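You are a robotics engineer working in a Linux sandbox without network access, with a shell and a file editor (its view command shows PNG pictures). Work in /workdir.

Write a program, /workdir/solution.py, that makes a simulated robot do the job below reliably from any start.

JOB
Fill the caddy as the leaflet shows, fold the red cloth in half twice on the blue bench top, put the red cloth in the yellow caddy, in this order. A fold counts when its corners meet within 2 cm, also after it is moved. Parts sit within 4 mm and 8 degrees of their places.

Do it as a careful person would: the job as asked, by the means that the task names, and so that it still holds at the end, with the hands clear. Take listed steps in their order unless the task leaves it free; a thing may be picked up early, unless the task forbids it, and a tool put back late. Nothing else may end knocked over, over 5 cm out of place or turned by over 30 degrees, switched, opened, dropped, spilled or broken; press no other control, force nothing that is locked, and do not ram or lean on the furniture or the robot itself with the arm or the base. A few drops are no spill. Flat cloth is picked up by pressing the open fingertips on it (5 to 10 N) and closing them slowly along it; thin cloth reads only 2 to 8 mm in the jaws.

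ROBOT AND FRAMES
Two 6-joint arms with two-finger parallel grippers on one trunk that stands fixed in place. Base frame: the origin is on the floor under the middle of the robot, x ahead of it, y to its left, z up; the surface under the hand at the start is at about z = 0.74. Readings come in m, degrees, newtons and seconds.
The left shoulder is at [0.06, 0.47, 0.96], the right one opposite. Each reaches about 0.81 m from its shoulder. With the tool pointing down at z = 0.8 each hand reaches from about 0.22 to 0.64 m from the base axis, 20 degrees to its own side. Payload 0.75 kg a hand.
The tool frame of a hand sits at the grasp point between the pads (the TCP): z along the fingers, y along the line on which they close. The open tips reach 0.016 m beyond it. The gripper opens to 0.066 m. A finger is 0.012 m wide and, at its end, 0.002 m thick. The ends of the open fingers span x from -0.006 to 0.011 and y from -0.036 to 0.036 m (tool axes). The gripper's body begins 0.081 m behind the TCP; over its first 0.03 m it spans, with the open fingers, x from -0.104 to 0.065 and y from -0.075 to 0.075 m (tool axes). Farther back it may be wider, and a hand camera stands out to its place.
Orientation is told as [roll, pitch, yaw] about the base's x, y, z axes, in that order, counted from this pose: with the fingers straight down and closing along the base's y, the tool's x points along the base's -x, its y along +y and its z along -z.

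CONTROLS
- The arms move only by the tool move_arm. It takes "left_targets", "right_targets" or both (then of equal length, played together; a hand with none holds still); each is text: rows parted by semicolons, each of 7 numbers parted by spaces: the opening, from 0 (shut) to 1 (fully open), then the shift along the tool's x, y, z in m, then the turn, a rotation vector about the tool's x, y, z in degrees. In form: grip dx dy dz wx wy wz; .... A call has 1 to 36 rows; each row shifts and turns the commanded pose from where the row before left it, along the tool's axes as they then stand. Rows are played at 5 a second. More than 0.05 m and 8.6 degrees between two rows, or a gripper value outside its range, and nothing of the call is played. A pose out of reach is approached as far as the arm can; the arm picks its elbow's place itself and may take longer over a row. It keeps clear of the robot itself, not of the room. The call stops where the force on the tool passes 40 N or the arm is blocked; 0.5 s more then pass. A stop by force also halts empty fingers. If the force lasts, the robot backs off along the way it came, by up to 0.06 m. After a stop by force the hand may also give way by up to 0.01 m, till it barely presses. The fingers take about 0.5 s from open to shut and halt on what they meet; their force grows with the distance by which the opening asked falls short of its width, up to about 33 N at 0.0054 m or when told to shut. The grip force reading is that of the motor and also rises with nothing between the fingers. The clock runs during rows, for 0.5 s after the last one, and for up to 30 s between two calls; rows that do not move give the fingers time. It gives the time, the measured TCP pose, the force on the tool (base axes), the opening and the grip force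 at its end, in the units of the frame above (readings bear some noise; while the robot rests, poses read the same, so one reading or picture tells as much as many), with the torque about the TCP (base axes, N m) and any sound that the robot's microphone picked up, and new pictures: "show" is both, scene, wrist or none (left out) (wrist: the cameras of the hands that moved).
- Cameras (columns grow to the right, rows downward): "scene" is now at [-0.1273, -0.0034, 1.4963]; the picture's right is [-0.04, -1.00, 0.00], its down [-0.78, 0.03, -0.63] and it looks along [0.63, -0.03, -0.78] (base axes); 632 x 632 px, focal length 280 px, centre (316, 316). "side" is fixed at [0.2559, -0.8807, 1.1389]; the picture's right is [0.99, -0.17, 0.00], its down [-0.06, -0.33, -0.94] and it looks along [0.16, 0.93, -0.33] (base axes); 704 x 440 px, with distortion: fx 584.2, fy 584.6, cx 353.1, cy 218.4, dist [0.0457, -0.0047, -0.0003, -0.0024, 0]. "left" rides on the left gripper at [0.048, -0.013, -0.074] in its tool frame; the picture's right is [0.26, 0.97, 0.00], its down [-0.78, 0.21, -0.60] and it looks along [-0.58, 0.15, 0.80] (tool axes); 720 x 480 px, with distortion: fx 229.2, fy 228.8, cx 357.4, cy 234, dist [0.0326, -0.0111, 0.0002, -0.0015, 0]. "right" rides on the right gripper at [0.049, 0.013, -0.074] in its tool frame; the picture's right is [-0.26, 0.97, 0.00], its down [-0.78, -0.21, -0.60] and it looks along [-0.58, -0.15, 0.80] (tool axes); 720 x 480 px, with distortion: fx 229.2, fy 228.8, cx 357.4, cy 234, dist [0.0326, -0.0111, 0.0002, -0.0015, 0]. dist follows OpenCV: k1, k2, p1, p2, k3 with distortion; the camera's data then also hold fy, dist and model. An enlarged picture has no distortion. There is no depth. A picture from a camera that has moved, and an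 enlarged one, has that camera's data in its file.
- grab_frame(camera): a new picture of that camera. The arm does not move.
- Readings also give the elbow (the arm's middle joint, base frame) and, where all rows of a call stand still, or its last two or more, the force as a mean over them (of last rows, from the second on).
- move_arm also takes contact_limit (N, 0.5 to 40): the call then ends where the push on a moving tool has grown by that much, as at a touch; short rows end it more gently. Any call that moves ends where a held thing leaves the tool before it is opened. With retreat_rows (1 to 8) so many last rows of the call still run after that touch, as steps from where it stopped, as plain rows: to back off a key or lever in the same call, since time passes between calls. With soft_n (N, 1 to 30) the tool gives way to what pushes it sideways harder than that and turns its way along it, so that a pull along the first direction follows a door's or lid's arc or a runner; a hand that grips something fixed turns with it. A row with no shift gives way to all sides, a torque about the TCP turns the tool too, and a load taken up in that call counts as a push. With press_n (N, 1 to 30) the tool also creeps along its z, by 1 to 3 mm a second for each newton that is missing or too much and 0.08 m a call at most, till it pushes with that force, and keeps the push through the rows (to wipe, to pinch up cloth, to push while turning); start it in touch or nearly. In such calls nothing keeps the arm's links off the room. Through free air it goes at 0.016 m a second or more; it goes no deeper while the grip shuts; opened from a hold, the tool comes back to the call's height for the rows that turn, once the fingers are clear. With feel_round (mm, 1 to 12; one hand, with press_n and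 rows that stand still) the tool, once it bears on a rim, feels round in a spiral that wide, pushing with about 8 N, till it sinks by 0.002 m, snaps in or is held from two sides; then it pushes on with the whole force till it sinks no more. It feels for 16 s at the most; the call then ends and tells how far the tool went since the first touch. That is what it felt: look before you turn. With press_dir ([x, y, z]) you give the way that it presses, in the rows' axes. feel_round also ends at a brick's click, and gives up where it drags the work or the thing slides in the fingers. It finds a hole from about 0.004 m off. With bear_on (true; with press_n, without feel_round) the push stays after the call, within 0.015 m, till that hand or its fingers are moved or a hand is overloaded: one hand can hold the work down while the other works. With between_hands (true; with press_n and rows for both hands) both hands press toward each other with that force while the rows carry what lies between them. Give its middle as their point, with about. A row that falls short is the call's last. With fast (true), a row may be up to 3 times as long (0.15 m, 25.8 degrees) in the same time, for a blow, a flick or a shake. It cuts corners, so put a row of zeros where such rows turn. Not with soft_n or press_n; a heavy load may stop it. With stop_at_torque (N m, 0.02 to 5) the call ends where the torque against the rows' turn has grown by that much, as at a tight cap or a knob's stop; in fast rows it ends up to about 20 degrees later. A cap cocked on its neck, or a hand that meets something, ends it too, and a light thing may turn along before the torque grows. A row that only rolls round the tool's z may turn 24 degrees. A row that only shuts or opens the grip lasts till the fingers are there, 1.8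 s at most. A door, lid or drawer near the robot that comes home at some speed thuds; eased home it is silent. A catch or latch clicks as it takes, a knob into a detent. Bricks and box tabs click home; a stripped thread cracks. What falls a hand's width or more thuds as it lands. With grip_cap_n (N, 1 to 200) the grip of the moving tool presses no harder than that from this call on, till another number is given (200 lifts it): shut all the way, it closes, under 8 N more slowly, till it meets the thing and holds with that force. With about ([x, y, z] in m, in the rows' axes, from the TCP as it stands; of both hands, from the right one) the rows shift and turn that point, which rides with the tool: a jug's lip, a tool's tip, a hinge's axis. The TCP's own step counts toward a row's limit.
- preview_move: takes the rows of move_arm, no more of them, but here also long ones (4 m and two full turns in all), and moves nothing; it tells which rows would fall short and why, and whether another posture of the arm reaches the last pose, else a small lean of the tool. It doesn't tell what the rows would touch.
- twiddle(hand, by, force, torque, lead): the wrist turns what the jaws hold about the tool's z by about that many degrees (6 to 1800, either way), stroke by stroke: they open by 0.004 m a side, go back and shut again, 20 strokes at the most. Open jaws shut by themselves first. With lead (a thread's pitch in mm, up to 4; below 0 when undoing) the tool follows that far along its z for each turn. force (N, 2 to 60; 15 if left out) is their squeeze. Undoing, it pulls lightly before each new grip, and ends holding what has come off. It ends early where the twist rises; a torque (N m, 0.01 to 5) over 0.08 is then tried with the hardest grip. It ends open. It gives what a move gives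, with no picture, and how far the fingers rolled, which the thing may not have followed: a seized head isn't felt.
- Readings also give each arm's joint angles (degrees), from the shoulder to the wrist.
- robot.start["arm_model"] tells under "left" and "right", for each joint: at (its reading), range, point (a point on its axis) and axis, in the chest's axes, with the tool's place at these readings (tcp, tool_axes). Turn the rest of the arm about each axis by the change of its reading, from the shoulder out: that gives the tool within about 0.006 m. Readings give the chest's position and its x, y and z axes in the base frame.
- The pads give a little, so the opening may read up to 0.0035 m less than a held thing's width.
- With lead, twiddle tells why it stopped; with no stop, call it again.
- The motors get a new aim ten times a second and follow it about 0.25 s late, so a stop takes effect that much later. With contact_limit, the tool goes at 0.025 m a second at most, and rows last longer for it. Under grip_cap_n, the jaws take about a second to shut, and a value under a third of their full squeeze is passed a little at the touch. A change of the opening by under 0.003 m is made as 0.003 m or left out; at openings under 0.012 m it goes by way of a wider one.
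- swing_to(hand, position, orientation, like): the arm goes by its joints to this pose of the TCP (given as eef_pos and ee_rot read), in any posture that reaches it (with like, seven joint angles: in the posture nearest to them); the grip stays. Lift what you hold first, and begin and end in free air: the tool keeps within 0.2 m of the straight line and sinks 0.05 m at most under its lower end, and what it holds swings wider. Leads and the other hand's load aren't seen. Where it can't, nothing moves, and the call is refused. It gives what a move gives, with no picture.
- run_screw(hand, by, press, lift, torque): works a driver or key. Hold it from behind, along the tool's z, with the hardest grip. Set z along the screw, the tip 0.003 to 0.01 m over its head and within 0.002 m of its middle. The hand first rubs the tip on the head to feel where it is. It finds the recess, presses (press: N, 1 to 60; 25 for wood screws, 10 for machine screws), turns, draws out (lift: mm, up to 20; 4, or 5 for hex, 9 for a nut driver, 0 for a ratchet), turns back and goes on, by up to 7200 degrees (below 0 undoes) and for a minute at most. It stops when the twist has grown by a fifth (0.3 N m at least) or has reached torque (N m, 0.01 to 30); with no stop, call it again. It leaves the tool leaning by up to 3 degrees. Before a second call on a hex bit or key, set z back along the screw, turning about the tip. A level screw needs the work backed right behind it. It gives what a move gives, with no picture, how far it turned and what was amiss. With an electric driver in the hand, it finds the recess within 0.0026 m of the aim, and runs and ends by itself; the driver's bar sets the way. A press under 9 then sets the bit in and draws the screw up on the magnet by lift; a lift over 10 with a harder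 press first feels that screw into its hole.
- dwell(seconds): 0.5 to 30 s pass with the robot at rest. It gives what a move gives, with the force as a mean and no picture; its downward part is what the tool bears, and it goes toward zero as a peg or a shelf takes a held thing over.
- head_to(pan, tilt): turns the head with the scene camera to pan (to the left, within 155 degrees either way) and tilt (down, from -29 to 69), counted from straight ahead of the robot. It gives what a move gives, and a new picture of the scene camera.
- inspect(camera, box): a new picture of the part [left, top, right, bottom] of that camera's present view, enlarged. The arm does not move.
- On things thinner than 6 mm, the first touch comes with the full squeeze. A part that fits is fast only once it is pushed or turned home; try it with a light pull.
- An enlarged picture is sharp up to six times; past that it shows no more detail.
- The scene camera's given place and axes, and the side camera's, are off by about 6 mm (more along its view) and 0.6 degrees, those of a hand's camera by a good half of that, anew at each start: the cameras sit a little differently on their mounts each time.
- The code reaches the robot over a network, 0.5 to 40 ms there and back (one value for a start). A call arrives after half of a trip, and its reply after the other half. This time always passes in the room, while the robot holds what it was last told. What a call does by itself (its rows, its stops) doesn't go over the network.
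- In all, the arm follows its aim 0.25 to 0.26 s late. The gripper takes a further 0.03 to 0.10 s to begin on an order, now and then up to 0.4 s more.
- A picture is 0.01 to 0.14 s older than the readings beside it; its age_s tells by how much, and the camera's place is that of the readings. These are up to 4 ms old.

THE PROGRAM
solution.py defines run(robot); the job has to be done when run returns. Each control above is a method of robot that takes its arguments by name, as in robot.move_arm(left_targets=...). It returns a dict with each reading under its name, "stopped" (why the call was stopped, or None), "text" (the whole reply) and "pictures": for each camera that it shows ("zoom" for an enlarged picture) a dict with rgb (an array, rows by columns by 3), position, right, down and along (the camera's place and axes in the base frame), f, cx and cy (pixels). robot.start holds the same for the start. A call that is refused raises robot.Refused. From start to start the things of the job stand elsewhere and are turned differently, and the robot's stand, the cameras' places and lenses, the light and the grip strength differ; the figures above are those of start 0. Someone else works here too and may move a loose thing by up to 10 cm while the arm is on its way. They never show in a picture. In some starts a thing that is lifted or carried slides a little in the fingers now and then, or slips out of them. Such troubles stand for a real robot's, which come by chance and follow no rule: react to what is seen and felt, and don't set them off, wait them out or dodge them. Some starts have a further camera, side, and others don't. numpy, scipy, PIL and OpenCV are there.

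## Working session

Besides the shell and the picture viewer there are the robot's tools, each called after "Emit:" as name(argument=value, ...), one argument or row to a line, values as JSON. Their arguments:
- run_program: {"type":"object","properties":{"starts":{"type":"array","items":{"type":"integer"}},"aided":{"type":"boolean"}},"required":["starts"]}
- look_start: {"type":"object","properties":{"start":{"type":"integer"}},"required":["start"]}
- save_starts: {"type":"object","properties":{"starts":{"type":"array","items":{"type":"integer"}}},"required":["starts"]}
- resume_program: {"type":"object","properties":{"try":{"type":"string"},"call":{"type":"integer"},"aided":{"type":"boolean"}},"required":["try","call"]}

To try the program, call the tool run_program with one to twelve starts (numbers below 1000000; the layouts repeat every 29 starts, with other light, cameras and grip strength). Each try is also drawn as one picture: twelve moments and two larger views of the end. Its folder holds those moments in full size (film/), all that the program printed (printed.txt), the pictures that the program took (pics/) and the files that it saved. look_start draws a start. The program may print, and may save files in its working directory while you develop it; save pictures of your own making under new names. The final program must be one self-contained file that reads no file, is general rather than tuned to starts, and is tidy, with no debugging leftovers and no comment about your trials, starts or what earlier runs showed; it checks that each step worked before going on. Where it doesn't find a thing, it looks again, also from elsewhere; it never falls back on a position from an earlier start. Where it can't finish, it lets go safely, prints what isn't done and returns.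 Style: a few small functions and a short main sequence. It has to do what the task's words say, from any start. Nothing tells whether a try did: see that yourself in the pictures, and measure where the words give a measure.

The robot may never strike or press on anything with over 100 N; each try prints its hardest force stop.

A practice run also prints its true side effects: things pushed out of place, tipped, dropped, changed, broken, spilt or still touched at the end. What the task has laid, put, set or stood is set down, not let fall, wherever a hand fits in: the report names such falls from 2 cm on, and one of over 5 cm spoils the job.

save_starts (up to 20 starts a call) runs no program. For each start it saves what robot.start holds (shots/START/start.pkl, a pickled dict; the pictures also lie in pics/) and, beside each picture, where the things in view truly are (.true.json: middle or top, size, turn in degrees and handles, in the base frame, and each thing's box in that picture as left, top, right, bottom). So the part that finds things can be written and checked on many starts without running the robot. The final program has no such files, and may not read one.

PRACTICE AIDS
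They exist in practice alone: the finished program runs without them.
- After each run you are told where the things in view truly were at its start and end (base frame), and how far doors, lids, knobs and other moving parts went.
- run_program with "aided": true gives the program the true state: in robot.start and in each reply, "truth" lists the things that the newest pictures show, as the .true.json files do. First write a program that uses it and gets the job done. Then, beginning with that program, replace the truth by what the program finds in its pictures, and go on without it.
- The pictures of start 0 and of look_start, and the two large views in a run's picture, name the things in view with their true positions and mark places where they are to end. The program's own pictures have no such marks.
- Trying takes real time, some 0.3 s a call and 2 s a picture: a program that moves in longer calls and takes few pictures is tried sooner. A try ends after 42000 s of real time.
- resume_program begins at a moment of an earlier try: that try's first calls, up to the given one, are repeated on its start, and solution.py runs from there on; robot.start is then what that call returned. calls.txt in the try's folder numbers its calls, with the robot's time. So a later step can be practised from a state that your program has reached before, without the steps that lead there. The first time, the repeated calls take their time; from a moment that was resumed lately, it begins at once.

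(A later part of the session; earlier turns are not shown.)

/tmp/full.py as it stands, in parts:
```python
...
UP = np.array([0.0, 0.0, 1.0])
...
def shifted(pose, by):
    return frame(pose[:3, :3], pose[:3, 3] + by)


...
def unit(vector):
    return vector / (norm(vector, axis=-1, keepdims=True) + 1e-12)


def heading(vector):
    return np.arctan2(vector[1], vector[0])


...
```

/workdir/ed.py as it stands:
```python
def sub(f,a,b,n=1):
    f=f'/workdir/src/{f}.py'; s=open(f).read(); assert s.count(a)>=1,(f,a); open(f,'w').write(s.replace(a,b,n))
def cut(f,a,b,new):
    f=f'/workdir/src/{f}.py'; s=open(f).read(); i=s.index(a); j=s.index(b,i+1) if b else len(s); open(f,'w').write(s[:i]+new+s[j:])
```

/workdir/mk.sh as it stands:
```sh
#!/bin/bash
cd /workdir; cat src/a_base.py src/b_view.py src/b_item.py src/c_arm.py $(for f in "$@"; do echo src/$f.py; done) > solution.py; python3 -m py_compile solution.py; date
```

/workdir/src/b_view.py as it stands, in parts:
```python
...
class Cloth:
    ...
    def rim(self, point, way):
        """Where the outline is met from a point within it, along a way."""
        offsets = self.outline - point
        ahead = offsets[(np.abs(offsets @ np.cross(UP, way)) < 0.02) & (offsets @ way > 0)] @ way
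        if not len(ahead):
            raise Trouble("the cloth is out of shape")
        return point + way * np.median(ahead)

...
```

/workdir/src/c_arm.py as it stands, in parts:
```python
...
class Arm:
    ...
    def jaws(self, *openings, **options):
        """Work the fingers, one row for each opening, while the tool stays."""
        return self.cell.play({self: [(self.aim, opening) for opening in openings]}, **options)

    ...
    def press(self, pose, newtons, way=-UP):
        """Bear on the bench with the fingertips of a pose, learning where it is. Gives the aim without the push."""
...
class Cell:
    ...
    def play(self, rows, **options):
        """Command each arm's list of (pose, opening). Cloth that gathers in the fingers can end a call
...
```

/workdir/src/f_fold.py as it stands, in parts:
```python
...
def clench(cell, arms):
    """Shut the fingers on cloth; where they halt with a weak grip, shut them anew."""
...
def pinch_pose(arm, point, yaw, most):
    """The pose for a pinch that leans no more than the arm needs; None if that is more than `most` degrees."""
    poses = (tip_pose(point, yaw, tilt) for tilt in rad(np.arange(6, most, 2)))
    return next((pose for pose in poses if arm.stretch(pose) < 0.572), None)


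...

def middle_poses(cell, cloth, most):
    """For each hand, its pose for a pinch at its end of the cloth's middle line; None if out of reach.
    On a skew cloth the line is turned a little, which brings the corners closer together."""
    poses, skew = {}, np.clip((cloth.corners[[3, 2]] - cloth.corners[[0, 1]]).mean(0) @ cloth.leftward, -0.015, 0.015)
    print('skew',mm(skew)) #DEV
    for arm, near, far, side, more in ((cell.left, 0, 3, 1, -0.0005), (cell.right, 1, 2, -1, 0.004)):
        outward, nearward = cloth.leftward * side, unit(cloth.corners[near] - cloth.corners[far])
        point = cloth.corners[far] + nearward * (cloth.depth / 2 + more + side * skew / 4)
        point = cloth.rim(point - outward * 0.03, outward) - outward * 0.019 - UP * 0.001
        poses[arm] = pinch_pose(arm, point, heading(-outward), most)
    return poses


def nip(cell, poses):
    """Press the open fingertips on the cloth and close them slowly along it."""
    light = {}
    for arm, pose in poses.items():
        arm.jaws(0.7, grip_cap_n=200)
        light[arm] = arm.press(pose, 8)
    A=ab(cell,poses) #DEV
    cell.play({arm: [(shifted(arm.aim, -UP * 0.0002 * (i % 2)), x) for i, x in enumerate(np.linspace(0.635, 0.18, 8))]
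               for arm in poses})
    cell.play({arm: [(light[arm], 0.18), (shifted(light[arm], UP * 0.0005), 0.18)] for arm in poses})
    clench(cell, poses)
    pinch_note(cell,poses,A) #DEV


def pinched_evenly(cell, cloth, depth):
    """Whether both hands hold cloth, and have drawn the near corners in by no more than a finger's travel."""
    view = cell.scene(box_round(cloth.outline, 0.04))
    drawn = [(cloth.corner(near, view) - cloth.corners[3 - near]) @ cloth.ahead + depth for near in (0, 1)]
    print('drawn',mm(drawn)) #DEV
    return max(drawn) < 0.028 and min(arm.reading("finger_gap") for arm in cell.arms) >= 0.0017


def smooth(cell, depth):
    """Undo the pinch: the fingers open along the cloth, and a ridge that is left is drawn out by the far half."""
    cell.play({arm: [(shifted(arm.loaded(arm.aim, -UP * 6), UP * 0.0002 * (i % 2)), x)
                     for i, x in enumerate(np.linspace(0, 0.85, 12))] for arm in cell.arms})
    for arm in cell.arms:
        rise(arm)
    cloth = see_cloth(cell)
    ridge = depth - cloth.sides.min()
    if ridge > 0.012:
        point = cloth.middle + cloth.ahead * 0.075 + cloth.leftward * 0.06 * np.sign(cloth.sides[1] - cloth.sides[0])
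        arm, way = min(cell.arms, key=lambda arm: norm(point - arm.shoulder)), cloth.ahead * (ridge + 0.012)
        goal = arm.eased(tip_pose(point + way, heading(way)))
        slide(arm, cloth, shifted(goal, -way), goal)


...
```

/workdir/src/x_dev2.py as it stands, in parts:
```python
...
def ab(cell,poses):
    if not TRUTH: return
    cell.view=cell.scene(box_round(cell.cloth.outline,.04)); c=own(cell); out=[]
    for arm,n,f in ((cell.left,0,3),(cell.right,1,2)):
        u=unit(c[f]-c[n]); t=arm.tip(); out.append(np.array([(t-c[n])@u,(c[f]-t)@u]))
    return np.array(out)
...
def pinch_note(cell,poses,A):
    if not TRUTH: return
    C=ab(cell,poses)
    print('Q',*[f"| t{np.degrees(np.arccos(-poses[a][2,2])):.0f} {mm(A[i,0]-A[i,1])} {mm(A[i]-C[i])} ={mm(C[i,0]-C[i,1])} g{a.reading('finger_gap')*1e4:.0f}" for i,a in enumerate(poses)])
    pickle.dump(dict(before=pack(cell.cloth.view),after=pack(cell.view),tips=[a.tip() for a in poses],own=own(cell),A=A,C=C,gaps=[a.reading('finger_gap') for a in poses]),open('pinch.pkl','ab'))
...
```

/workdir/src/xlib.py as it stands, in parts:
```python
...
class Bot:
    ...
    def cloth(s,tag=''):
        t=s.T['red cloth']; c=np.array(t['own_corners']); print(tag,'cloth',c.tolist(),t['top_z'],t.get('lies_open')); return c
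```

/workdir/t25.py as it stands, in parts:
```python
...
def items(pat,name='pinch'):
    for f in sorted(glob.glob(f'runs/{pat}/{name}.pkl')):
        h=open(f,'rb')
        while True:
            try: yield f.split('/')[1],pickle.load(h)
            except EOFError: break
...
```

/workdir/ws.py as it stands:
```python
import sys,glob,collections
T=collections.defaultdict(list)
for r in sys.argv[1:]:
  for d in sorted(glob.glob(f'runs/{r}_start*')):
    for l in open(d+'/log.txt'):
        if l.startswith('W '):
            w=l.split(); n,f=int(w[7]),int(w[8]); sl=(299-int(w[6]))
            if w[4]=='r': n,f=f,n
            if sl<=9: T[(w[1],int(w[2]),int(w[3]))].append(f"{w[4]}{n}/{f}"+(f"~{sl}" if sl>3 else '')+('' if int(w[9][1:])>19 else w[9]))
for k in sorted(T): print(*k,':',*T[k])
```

```bash
cd /workdir && cat src/b_item.py; cat src/x_dev.py src/x_dev2.py src/x_resume.py
```

```text
# ---------------------------------------------------------------- the parts

Part = collections.namedtuple("Part", "name cap body height radius shoulder cap_radius cap_foot grip")
BOTTLE = (0.085, 0.0177, 0.06, 0.0135, 0.07, 0.087)
PEN = (0.125, 0.0067, 0.1, 0.0077, 0.1, 0.114)
PARTS = [*(Part(colour, colour, "white", *BOTTLE) for colour in ("purple", "blue", "green", "red")),
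         Part("spirit", "black", "black", 0.089, 0.0124, 0.062, 0.0095, 0.072, 0.089),
         Part("thermometer", "orange", "grey", *PEN), Part("marker", "black", "black", *PEN)]

PALETTE = [                         # how things show, in shade and in gloss
    ("bench", 130, 155, 180), ("bench", 158, 176, 200), ("white", 215, 215, 215), ("grey", 115, 120, 132),
    ("black", 55, 52, 56), ("black", 85, 84, 90), ("yellow", 200, 175, 50), ("yellow", 235, 225, 150),
    ("yellow", 160, 130, 30), ("orange", 225, 135, 50), ("orange", 230, 160, 95), ("purple", 170, 88, 208),
    ("blue", 70, 125, 215), ("blue", 105, 155, 230), ("green", 80, 187, 117), ("red", 217, 86, 85),
    ("red", 225, 135, 133)]


def colours(view):
    """For each pixel, the name of the nearest colour of the palette; the bench sets the white balance."""
    def tone(rgb):
        return np.log(np.asarray(rgb) + 12) @ [[1.6, 0, 0.15], [-1.6, 1, 0.15], [0, -1, 0.15]]

    ahead = view.on_plane(np.indices(view.rgb.shape[:2])[::-1].transpose(1, 2, 0), BENCH)[..., 0]
    bench = view.rgb[(view.rgb[..., 2] > 1.1 * view.rgb[..., 0] + 5) & (ahead > 0.25) & (ahead < 0.85)]
    gains = PALETTE[0][1:] / np.median(bench, 0) if len(bench) else np.ones(3)
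    tones = tone(view.rgb * np.sqrt(gains * gains.mean()))
    return np.array([name for name, *_ in PALETTE])[np.argmin([norm(tones - tone(rgb), axis=2) for _, *rgb in PALETTE], 0)]


def coverage(view, mask, feet, heights, widths):
    """For each foot of a standing part, the share of points at these heights and sideways offsets that fall on the mask."""
    sides = unit(np.cross(UP, feet - view.pose[:3, 3]))[:, None]
    height, width = np.array(list(itertools.product(heights, widths))).T[..., None]
    return np.nan_to_num(sample(mask.astype(np.float32), view.pixel(feet[:, None] + UP * height + sides * width))).mean(1)


def likeness(view, masks, part, feet):
    """For each foot, how well the colours on and round the part's cap and body fit, from 0 to 1."""
    def share(which, heights, widths):
        return coverage(view, masks[which], feet, heights, widths)

    cap, body = np.linspace(part.cap_foot, part.height, 4), np.linspace(part.height - 0.08, part.cap_foot - 0.025, 5)
    inside, outside = np.array([-0.7, 0, 0.7]), np.array([-1, 1])
    return (share(0, cap, inside * part.cap_radius) * (0.4 + 0.6 * share(1, body, inside * part.radius))
            * (1 - share(0, cap, outside * (part.cap_radius + 0.004)))
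            * (1 - share(0, [part.height + 1.5 * part.cap_radius + 0.004], inside * part.cap_radius) / 2)
            * (1 - share(1, body, outside * (part.radius + 0.004))))


def find_part(view, part):
    """The likeliest poses of a standing part in a picture, best first."""
    tones = colours(view)
    masks, cap = (tones == part.cap, tones == part.body), (part.cap_foot + part.height) / 2
    feet = view.on_plane(np.argwhere(masks[0][::2, ::2])[:, ::-1] * 2, BENCH + 0.002 + cap) - UP * cap
    feet = feet[(feet[:, 0] > 0.17) & (feet[:, 0] < 0.8)][:30000]
    scores = likeness(view, masks, part, feet) if len(feet) else np.zeros(1)
    for _ in range(4):
        if scores.max() > 0.15:
            yield frame(origin=feet[scores.argmax()])
            scores = scores * (norm(feet - feet[scores.argmax()], axis=1) > 0.03)


def part_edges(part, eye):
    """Short edges on a part's outline and under its cap, seen from a point; all in the part's frame."""
    facing, edges = heading(eye), []
    for radius, low, high in ((part.radius, 0.001, part.shoulder), (part.cap_radius, part.cap_foot, part.height - 0.001)):
        half = np.arccos(min(radius / norm(eye[:2]), 1))
        for side, z in itertools.product((-half, half), np.arange(low + 0.002, high - 0.002, 0.002)):
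            edges.append([along(facing + side) * radius + UP * (z + end) for end in (0, 0.0005)])
        rims = [(low, eye[2] > 0 or low > 0.001)] + [(high, eye[2] < high)] * (low > 0.001)
        for z, near in rims:
            for angle in np.linspace(-half, half, 20) if near else np.linspace(half, 2 * np.pi - half, 28):
                edges.append([along(facing + angle + end) * radius + UP * z for end in (-0.02, 0.02)])
    return np.transpose(edges, (1, 0, 2))


def contrast(before, after):
    """Over 1 where two colours differ clearly."""
    return norm(before - after, axis=-1) / (0.0125 * (before + after).mean(-1) + 2)


def fit_part(view, part, pose, spread):
    """A part's pose (origin at its foot) fitted to a picture, and the share of its edges there that were met.

    The spread bounds the shift of its top and its lean from the given pose.
    """
    edges = part_edges(part, apply(inv(pose), view.pose[:3, 3])) - UP * part.height
    smooth, blurred = (cv2.GaussianBlur(view.rgb, (0, 0), sigma) for sigma in (1, 2.5))
    steps = np.random.default_rng(0).uniform(-1, 1, (3000, 6)) * np.r_[spread, 0]
    tops = pose @ frame(origin=UP * part.height) @ np.array([nudge(step) for step in steps])
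    middle, normal = middles(view.pixel(apply_each(tops, edges[:, ::2])))
    scores = np.nansum(np.minimum(contrast(sample(blurred, middle + 2 * normal), sample(blurred, middle - 2 * normal)), 6), 1)

    def strength(pixels):
        rows = sample(smooth, pixels)
        return np.log2(1 + contrast(rows[:, :-4], rows[:, 4:]))

    fits = []
    for top in tops[np.argsort(-scores)[:6]]:
        x, _, met = fit_edges(lambda x: view.pixel(apply(top @ nudge(np.r_[x, 0]), edges)), strength,
                              np.array(spread) / 2, (10, 6, 4, 3, 3))
        top = top @ nudge(np.r_[x, 0])
        shown = np.isfinite(sample(smooth[..., 0], view.pixel(apply(top, edges)))).mean()
        fits.append((top @ frame(origin=-UP * part.height), met.mean() / max(shown, 0.6)))
    return max(fits, key=lambda fit: fit[1])

import pickle
np.set_printoptions(precision=3,suppress=True,linewidth=170)
TRUTH={}
import builtins
_log=open('log.txt','w')
def print(*a): builtins.print(*a,file=_log,flush=True)
_call=Cell.call
def _note(r):
    for t in r.get('truth') or []: TRUTH[t['name']+('T' if 'top' in t else '')]=t
def _spy(self,control,**a):
    r=_call(self,control,**a); _note(r)
    if r.get('stopped'): print('STOP',r['time_s'],r['stopped'])
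    extra=[l for l in r['text'].split('\n') if not l.startswith(('left_','right_','time_s','chest','head pan','truth','left joints','right joints','stopped','stops so')) and l.strip()]
    if extra and control in ('move_arm','swing_to'): print('TEXT',r.get('time_s'),' | '.join(extra)[:260])
    return r
Cell.call=_spy
U=np.repeat([1e3,57.3],3)
LAYS=np.array([[0.455, -0.2, 0.384, 0.258], [0.51, -0.227, 0.398, 0.266], [0.509, -0.284, 0.399, 0.239], [0.534, -0.249, 0.385, 0.236], [0.44, -0.045, 0.404, 0.432], [0.511, -0.257, 0.401, 0.272], [0.56, -0.494, 0.455, 0.02], [0.455, -0.35, 0.384, 0.06], [0.557, -0.21, 0.459, 0.298], [0.496, -0.358, 0.41, 0.104], [0.455, -0.2, 0.41, 0.204], [0.471, -0.299, 0.384, 0.208], [0.474, -0.45, 0.415, 0.072], [0.505, -0.15, 0.447, 0.284], [0.455, -0.3, 0.387, 0.146], [0.487, -0.394, 0.405, 0.165], [0.507, -0.344, 0.383, 0.118], [0.455, -0.2, 0.415, 0.232], [0.51, -0.259, 0.407, 0.264], [0.481, -0.324, 0.418, 0.088], [0.539, -0.256, 0.397, 0.171], [0.447, -0.406, 0.377, 0.079], [0.526, -0.317, 0.388, 0.114], [0.48, -0.354, 0.385, 0.134], [0.483, -0.216, 0.386, 0.219], [0.455, -0.2, 0.403, 0.221], [0.473, -0.22, 0.414, 0.266], [0.488, -0.237, 0.413, 0.227], [0.565, -0.34, 0.419, 0.154]])
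def layout():
    return int(np.argmin(norm(LAYS-[*TRUTH['yellow caddy']['centre'][:2],*TRUTH['red cloth']['centre'][:2]],axis=1)))
def say(arm,tag='',goal=None):
    H=arm.hand()
    print(tag,arm.side[0],'t',arm.cell.reply['time_s'],H[:3,3],'' if goal is None else (gap(goal,H)*U).round(1),'F',arm.reading('force'),'gap',arm.reading('finger_gap'),arm.reading('gripper_force'))
def to_scene(cell):
    t=TRUTH['yellow caddy']; return cell.caddy@inv(frame(turn(UP*rad(t['yaw'])),(*t['centre'][:2],BENCH)))
def cloth_old(cell,tag='',pic=True):
    if not hasattr(cell,'cbox'):
        m=np.array(TRUTH['red cloth']['centre']); cell.cbox=m+np.array([[-.2,.25,0],[.2,-.25,0],[.2,.25,.12],[-.2,-.25,0]])
    if pic: cell.scene(cell.cbox)
    t=TRUTH['red cloth']; c=apply(cell.G,t['own_corners'])
    print(tag,'cloth',(c-[0,0,.74]).__mul__(1000).round().astype(int).tolist(),t['top_z'],t.get('lies_open')); return c

def guarded(f):
    def run(robot):
        try: f(robot)
        except Exception:
            import traceback; print(traceback.format_exc()[-700:])
    return run
N={'purple':'purple capped bottle','blue':'blue capped bottle','green':'green capped bottle','red':'red capped bottle','spirit':'small spirit bottle','thermometer':'thermometer case','marker':'black labelling marker'}
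D=[]
def keep(tag,v,arm,part,**more):
    D.append(dict(tag=tag,k=part.name,rgb=cv2.imencode('.png',v.rgb.astype(np.uint8))[1],pose=v.pose,focal=v.focal,centre=v.centre,dist=v.dist,hand=arm.hand(),truth=dict(TRUTH.get(N[part.name],{})),caddy=arm.cell.caddy,**more))
    pickle.dump(D[-1],open('d.pkl','ab'))
def err(cell,part,pose):
    t=TRUTH.get(N[part.name])
    if not t: return ''
    return ((apply(pose,UP*part.height/2)-apply(cell.G,t['centre']))*1e3).round(1),round((np.degrees(heading(pose[:,0])-heading(cell.G[:,0]))-t['yaw']+90+180)%360-180),t['tilt']
def again(robot):
    """pop the next queued experiment and rebuild the cell of its try"""
    import os,types
    jobs=eval(open('/workdir/queue.txt').read())
    here=np.array(robot.start['left_joint angles']); t=robot.start['time_s']
    for i,(name,kw) in enumerate(jobs):
        if not any(abs(float(l.split()[1])-t)<.11 and 'swing_to' in l for l in open(f'/workdir/runs/{name}/calls.txt') if l[0].isdigit()): continue
        try: os.close(os.open(f'/workdir/q/{i}',os.O_CREAT|os.O_EXCL)); break
        except FileExistsError: pass
    print('JOB',i,name,kw)
    s=pickle.load(open(f"/workdir/runs/{kw.pop('state',name)}/{kw.pop('file','state')}.pkl","rb"))
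    first=s.get('start') or pickle.load(open(f"/workdir/shots/{name.split('start')[1]}/start.pkl",'rb'))
    cell=Cell(types.SimpleNamespace(start=first)); cell.robot,cell.reply,cell.first,cell.more=robot,robot.start,first,s.get('more',{}); _note(first)
    cell.caddy,cell.G,cell.scene_error=s['caddy'],s['G'],s['se']
    for a,e in zip(cell.arms,s['errors']): a.errors,a.doubt,a.aim,a.leaning=e; a.grip=.45
    cell.lenses['scene']=View(cell.call('head_to',pan=s.get('pan',0),tilt=50)['pictures']['scene'])
    return cell,kw
V=dict(off=.0035,tilt=6,most=41,skip=0,tab=.024,gx=.06,hz=.003,hn=4,ex=.008,ey=.002)
def own(cell): return apply(cell.G, TRUTH['red cloth']['own_corners'])
def spread(c): return int(round(1e3*max(norm(a-b) for a in c for b in c)))
def mm(x): return (np.array(x)*1e3).round().astype(int).tolist()
def cloth_truth(cell,tag,seen=None,pic=False,F=None):
    if not TRUTH: return
    if pic:
        m=apply(cell.G,TRUTH['red cloth']['centre']); t=cell.left.tip(); m=(m+t)/2 if t[2]<1.06 else m; m[2]=.8; cell.scene(m+np.array([[-.15,.25,-.06],[.15,-.25,0],[.15,.2,.14],[-.15,-.25,-.06]]))
    c=own(cell); t=TRUTH['red cloth']
    print('C',tag,cell.reply['time_s'],mm(c[0]-[0,0,BENCH]),'rel',mm(c[1:]-c[0]),'S',spread(c),'pairs',spread(c[[0,3]]),spread(c[[1,2]]),t['top_z'],t['lies_open'],
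      '' if F is None else ('inF',mm(apply(inv(F),c)[:,:2].mean(0)),mm(apply(inv(F),apply(cell.G,t['corners']))[:,:2])))
    if seen is not None: print('  seen',mm((seen.corners-apply(cell.G,t['corners'])[[np.argmin(norm(apply(cell.G,t['corners'])-k,axis=1)) for k in seen.corners]])[:,:2]),'box-own',mm((seen.corner(0)-c[0])[:2]),mm((seen.corner(1)-c[1])[:2]),'size',mm([seen.depth,seen.width]),round(np.degrees(heading(seen.ahead))))
def intool(arm):
    if TRUTH: print('  tool',mm(apply(inv(arm.hand()@TIP),own(arm.cell))),arm.reading('finger_gap'),arm.reading('gripper_force'))
def caddy_truth(cell,pose):
    if not TRUTH: return
    t=TRUTH['yellow caddyT']; T=cell.G@frame(turn(UP*rad(t['yaw'])),(*t['top'][:2],BENCH))@frame(origin=(.028,0,0))
    print('caddy',T[:2,3],t['yaw'],'off plan',(gap(pose,T)*U).round()[[0,1,5]],'seen',(gap(T,cell.caddy)*U).round()[[0,1,5]],[np.r_[e[0],e[2]].round().astype(int).tolist() for p in PARTS for e in [err(cell,p,seat(T,p))] if e])
def begin(robot,arms=(0,1)):
    cell=Cell(robot); _note(robot.start); k=layout(); survey(cell); cell.G=to_scene(cell)
    for i in arms: calibrate(cell.arms[i]); cell.arms[i].park()
    return cell,k
def save(cell,name='state'):
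    if not TRUTH: return
    cell.clear(); cell.left.swing(tool_pose((0.27,0.62,1.085),rad(35))); print('SAVE',name,cell.reply['time_s']); pickle.dump(dict(start=getattr(cell,'first',cell.robot.start),more=getattr(cell,'more',{}),errors=[(a.errors,a.doubt,a.aim,a.leaning) for a in cell.arms],caddy=cell.caddy,G=cell.G,se=cell.scene_error,pan=round(cell.reply['head pan, tilt'][0]/10)*10),open(name+'.pkl','wb'))
def start_no(robot):
    import glob
    for f in glob.glob('/workdir/shots/*/start.pkl'):
        s=pickle.load(open(f,'rb'))
        if s['left_joint angles']==robot.start['left_joint angles'] and np.allclose(s['pictures']['scene']['position'],robot.start['pictures']['scene']['position'],atol=1e-5): return int(f.split('/')[-2])
    return -1
def inF(cell,tag,F,pic=False):
    if not TRUTH: return
    if pic: cell.scene(apply(F,[[-.18,.03,0],[.05,-.42,0],[.05,.03,.2],[-.18,-.42,0]]))
    c=apply(inv(F),own(cell)); print('F',tag,mm(c[[0,3,1,2]]),'d',mm((c[[0,3]].mean(0)-c[[1,2]].mean(0))[:2]),'S',spread(c),cell.left.reading('finger_gap'))
def ab(cell,poses):
    if not TRUTH: return
    cell.view=cell.scene(box_round(cell.cloth.outline,.04)); c=own(cell); out=[]
    for arm,n,f in ((cell.left,0,3),(cell.right,1,2)):
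        u=unit(c[f]-c[n]); t=arm.tip(); out.append(np.array([(t-c[n])@u,(c[f]-t)@u]))
    return np.array(out)
def pack(v): return dict(rgb=cv2.imencode('.png',v.rgb.astype(np.uint8))[1],pose=v.pose,focal=v.focal,centre=v.centre,dist=v.dist)
def pinch_note(cell,poses,A):
    if not TRUTH: return
    C=ab(cell,poses)
    print('Q',*[f"| t{np.degrees(np.arccos(-poses[a][2,2])):.0f} {mm(A[i,0]-A[i,1])} {mm(A[i]-C[i])} ={mm(C[i,0]-C[i,1])} g{a.reading('finger_gap')*1e4:.0f}" for i,a in enumerate(poses)])
    pickle.dump(dict(before=pack(cell.cloth.view),after=pack(cell.view),tips=[a.tip() for a in poses],own=own(cell),A=A,C=C,gaps=[a.reading('finger_gap') for a in poses]),open('pinch.pkl','ab'))
def lnote(cell,tag):
    if not TRUTH: return
    cell.scene([[.28,-.03,.74],[.6,-.03,.74],[.55,.25,.92],[.28,.25,.74]]); c=own(cell); l,r=cell.left.tip(),cell.right.tip()
    print('L',tag,'left',mm(c[0]-l),mm(c[3]-l),'right',mm(c[1]-r),mm(c[2]-r),'pairs',spread(c[[0,3]]),spread(c[[1,2]]),'bend',[round(float(a.bend(a.hand())),2) for a in cell.arms])
_run=run
def run(robot):
    if robot.start['time_s']<1: return _run(robot)
    cell,kw=again(robot)
    for a in cell.arms: a.grip=1
    V.update(kw.get('V',{}))
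    try: exec(kw['do'])
    except Exception:
        import traceback; print(traceback.format_exc()[-600:])
```

```bash
cd /workdir && python3 ws.py 104 | head -60; cat ed.py; cat sm.py | head -40
```

```text
0.7 10 -5 : r17/22~6 r18/23 l17/23~5g19 r18/23~5 l20/22 r16/23
0.7 10 6 : l14/36~7 r13/13~6g17 l19/24 r24/13~8 r17/21~7 r12/46 r35/8~8g0 r20/-7~8g0
0.7 19 -5 : r18/15~9 l36/14~7g19 r17/23~6 l20/19~6
0.7 19 6 : l21/24 r38/16 l20/16~6 r39/11~7g19 r39/44~6 r26/10~5 l37/18~6 r23/13~5 l18/25 r38/16g19 l23/14~8
0.85 10 -5 : l26/18g19 r21/18~4 l26/9~6 l25/18
0.85 10 6 : r27/13 r26/29~8 r21/1~9 l26/15g19 r19/18~9 r24/13~4 l21/24 r27/10 l21/23 r24/14 r26/7~8g19 r28/13
0.85 19 -5 : r12/22~5 r26/23~5 r17/19~7
0.85 19 6 : l44/24~7 l11/29~5 r26/11~6 r28/21~5 l39/25 r28/11 l26/18 r26/15 l41/25~7 r24/11~5 r24/10~8
0.85 31 -5 : r13/-16~6g0 r16/28 r18/24~4
0.85 31 6 : r26/18 l22/29 l21/19~4 r26/11~9 r13/29~7 l26/14~8
1 19 -5 : r51/35~7 l39/27~4 r20/18~5 l34/25~7 r30/23~9
1 19 6 : r30/26~5 r21/31~6 l50/27 r55/41 r48/24~6 r34/26~5 l44/21~6 r42/22~4 r52/21~6
def sub(f,a,b,n=1):
    f=f'/workdir/src/{f}.py'; s=open(f).read(); assert s.count(a)>=1,(f,a); open(f,'w').write(s.replace(a,b,n))
def cut(f,a,b,new):
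    f=f'/workdir/src/{f}.py'; s=open(f).read(); i=s.index(a); j=s.index(b,i+1) if b else len(s); open(f,'w').write(s[:i]+new+s[j:])
# sm.py run: one summary per try
import sys,glob,re
for d in sorted(glob.glob(f'runs/{sys.argv[1]}_*'),key=lambda d:int(d.split('start')[1])):
    L=open(d+'/log.txt').read().split('\n'); k=int(d.split('start')[1]); o=[]; last=None; hauls=0
    for l in L:
        if l.startswith('C '): last=l
        S=lambda: re.search(r' S (\d+)',last)[1]
        if l.startswith('stood'): o.append('~'+l.split()[1][:2]+l.split()[-1][:-1])
        elif l.startswith('felt-in'): o.append('%'+l.split()[1][:2]+('+' if float(l.split()[2])<12 else '-'))
        elif l.startswith('SAVE fill'): o.append('FILL@%d'%float(l.split()[2]))
        elif l.startswith('Q '): o.append('Q'+'/'.join(re.findall(r'=(-?\d+)',l)))
        elif l.startswith('SAVE fold1'): o.append('f1:'+'/'.join(re.search(r'pairs (\d+) (\d+)',last).groups()))
        elif l.startswith('F fold2'): o.append('d'+re.search(r' d (\[.*?\])',l)[1].replace(' ',''))
        elif l.startswith('SAVE fold '): o.append('f2:'+S())
        elif l.startswith('haul '): o.append('h')
        elif l.startswith('brink') and 'f2' in ''.join(o): o.append('turn:'+S())
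        elif l.startswith(('C hang','C laid','C in')): o.append(l.split()[1]+':'+S())
        elif l.startswith('C bay'): o.append('bay:'+S()+re.search(r"'inF', (\[.*?\])",l.split("'inF', ")[0]+"'inF', "+'[0]')[1][:0])
        elif l.startswith('STOP') and 'sank' not in l: o.append('{'+l[5:45]+'}')
        elif 'trying again' in l: o.append('<'+l.split(';')[0][4:50]+'>')
        elif l.startswith(('Stopped','The job')): o.append(l.split('. Not')[0][:70])
    print(k,'L%d'%(k%29),re.sub(r'( h\b)+',lambda m:' %dh'%(len(m[0])//2),' '.join(o)))
```

```bash
cd /workdir && export PYTHONPATH=/workdir && python3 - <<'E'
from ed import *
cut('f_fold','def middle_poses','def pinched_evenly','''def middle_poses(cell, cloth, most):
    """For each hand, its pose for a pinch at its end of the cloth's middle line; None if out of reach."""
    poses = {}
    for arm, near, far, side in ((cell.left, 0, 3, 1), (cell.right, 1, 2, -1)):
        outward, farward = cloth.leftward * side, unit(cloth.corners[far] - cloth.corners[near])
        point = cloth.corners[[near, far]].mean(0) - outward * 0.025
        point = (cloth.rim(point, farward) + cloth.rim(point, -farward)) / 2 + farward * side * 0.002
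        poses[arm] = pinch_pose(arm, cloth.rim(point, outward) - outward * 0.01 - UP * 0.001, heading(-outward), most)
    return poses


def nip(cell, poses):
    """Press the open fingertips on the cloth and close them slowly along it."""
    light = {}
    for arm, pose in poses.items():
        arm.jaws(0.85, grip_cap_n=200)
        light[arm] = arm.press(pose, 8)
    A=ab(cell,poses) #DEV
    cell.play({arm: [(shifted(arm.aim, -UP * 0.0002 * (i % 2)), x) for i, x in enumerate(np.linspace(0.785, 0.18, 10))]
               for arm in poses})
    cell.play({arm: [(light[arm], 0.18), (shifted(light[arm], UP * 0.0005), 0.18)] for arm in poses})
    clench(cell, poses)
    pinch_note(cell,poses,A) #DEV


''')
sub('f_fold','np.linspace(0, 0.85, 12)','np.linspace(0, 1, 12)')
E
./mk.sh d_fill e_haul f_fold x_dev x_dev2 g_main j2
```

```text
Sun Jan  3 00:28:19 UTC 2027
```

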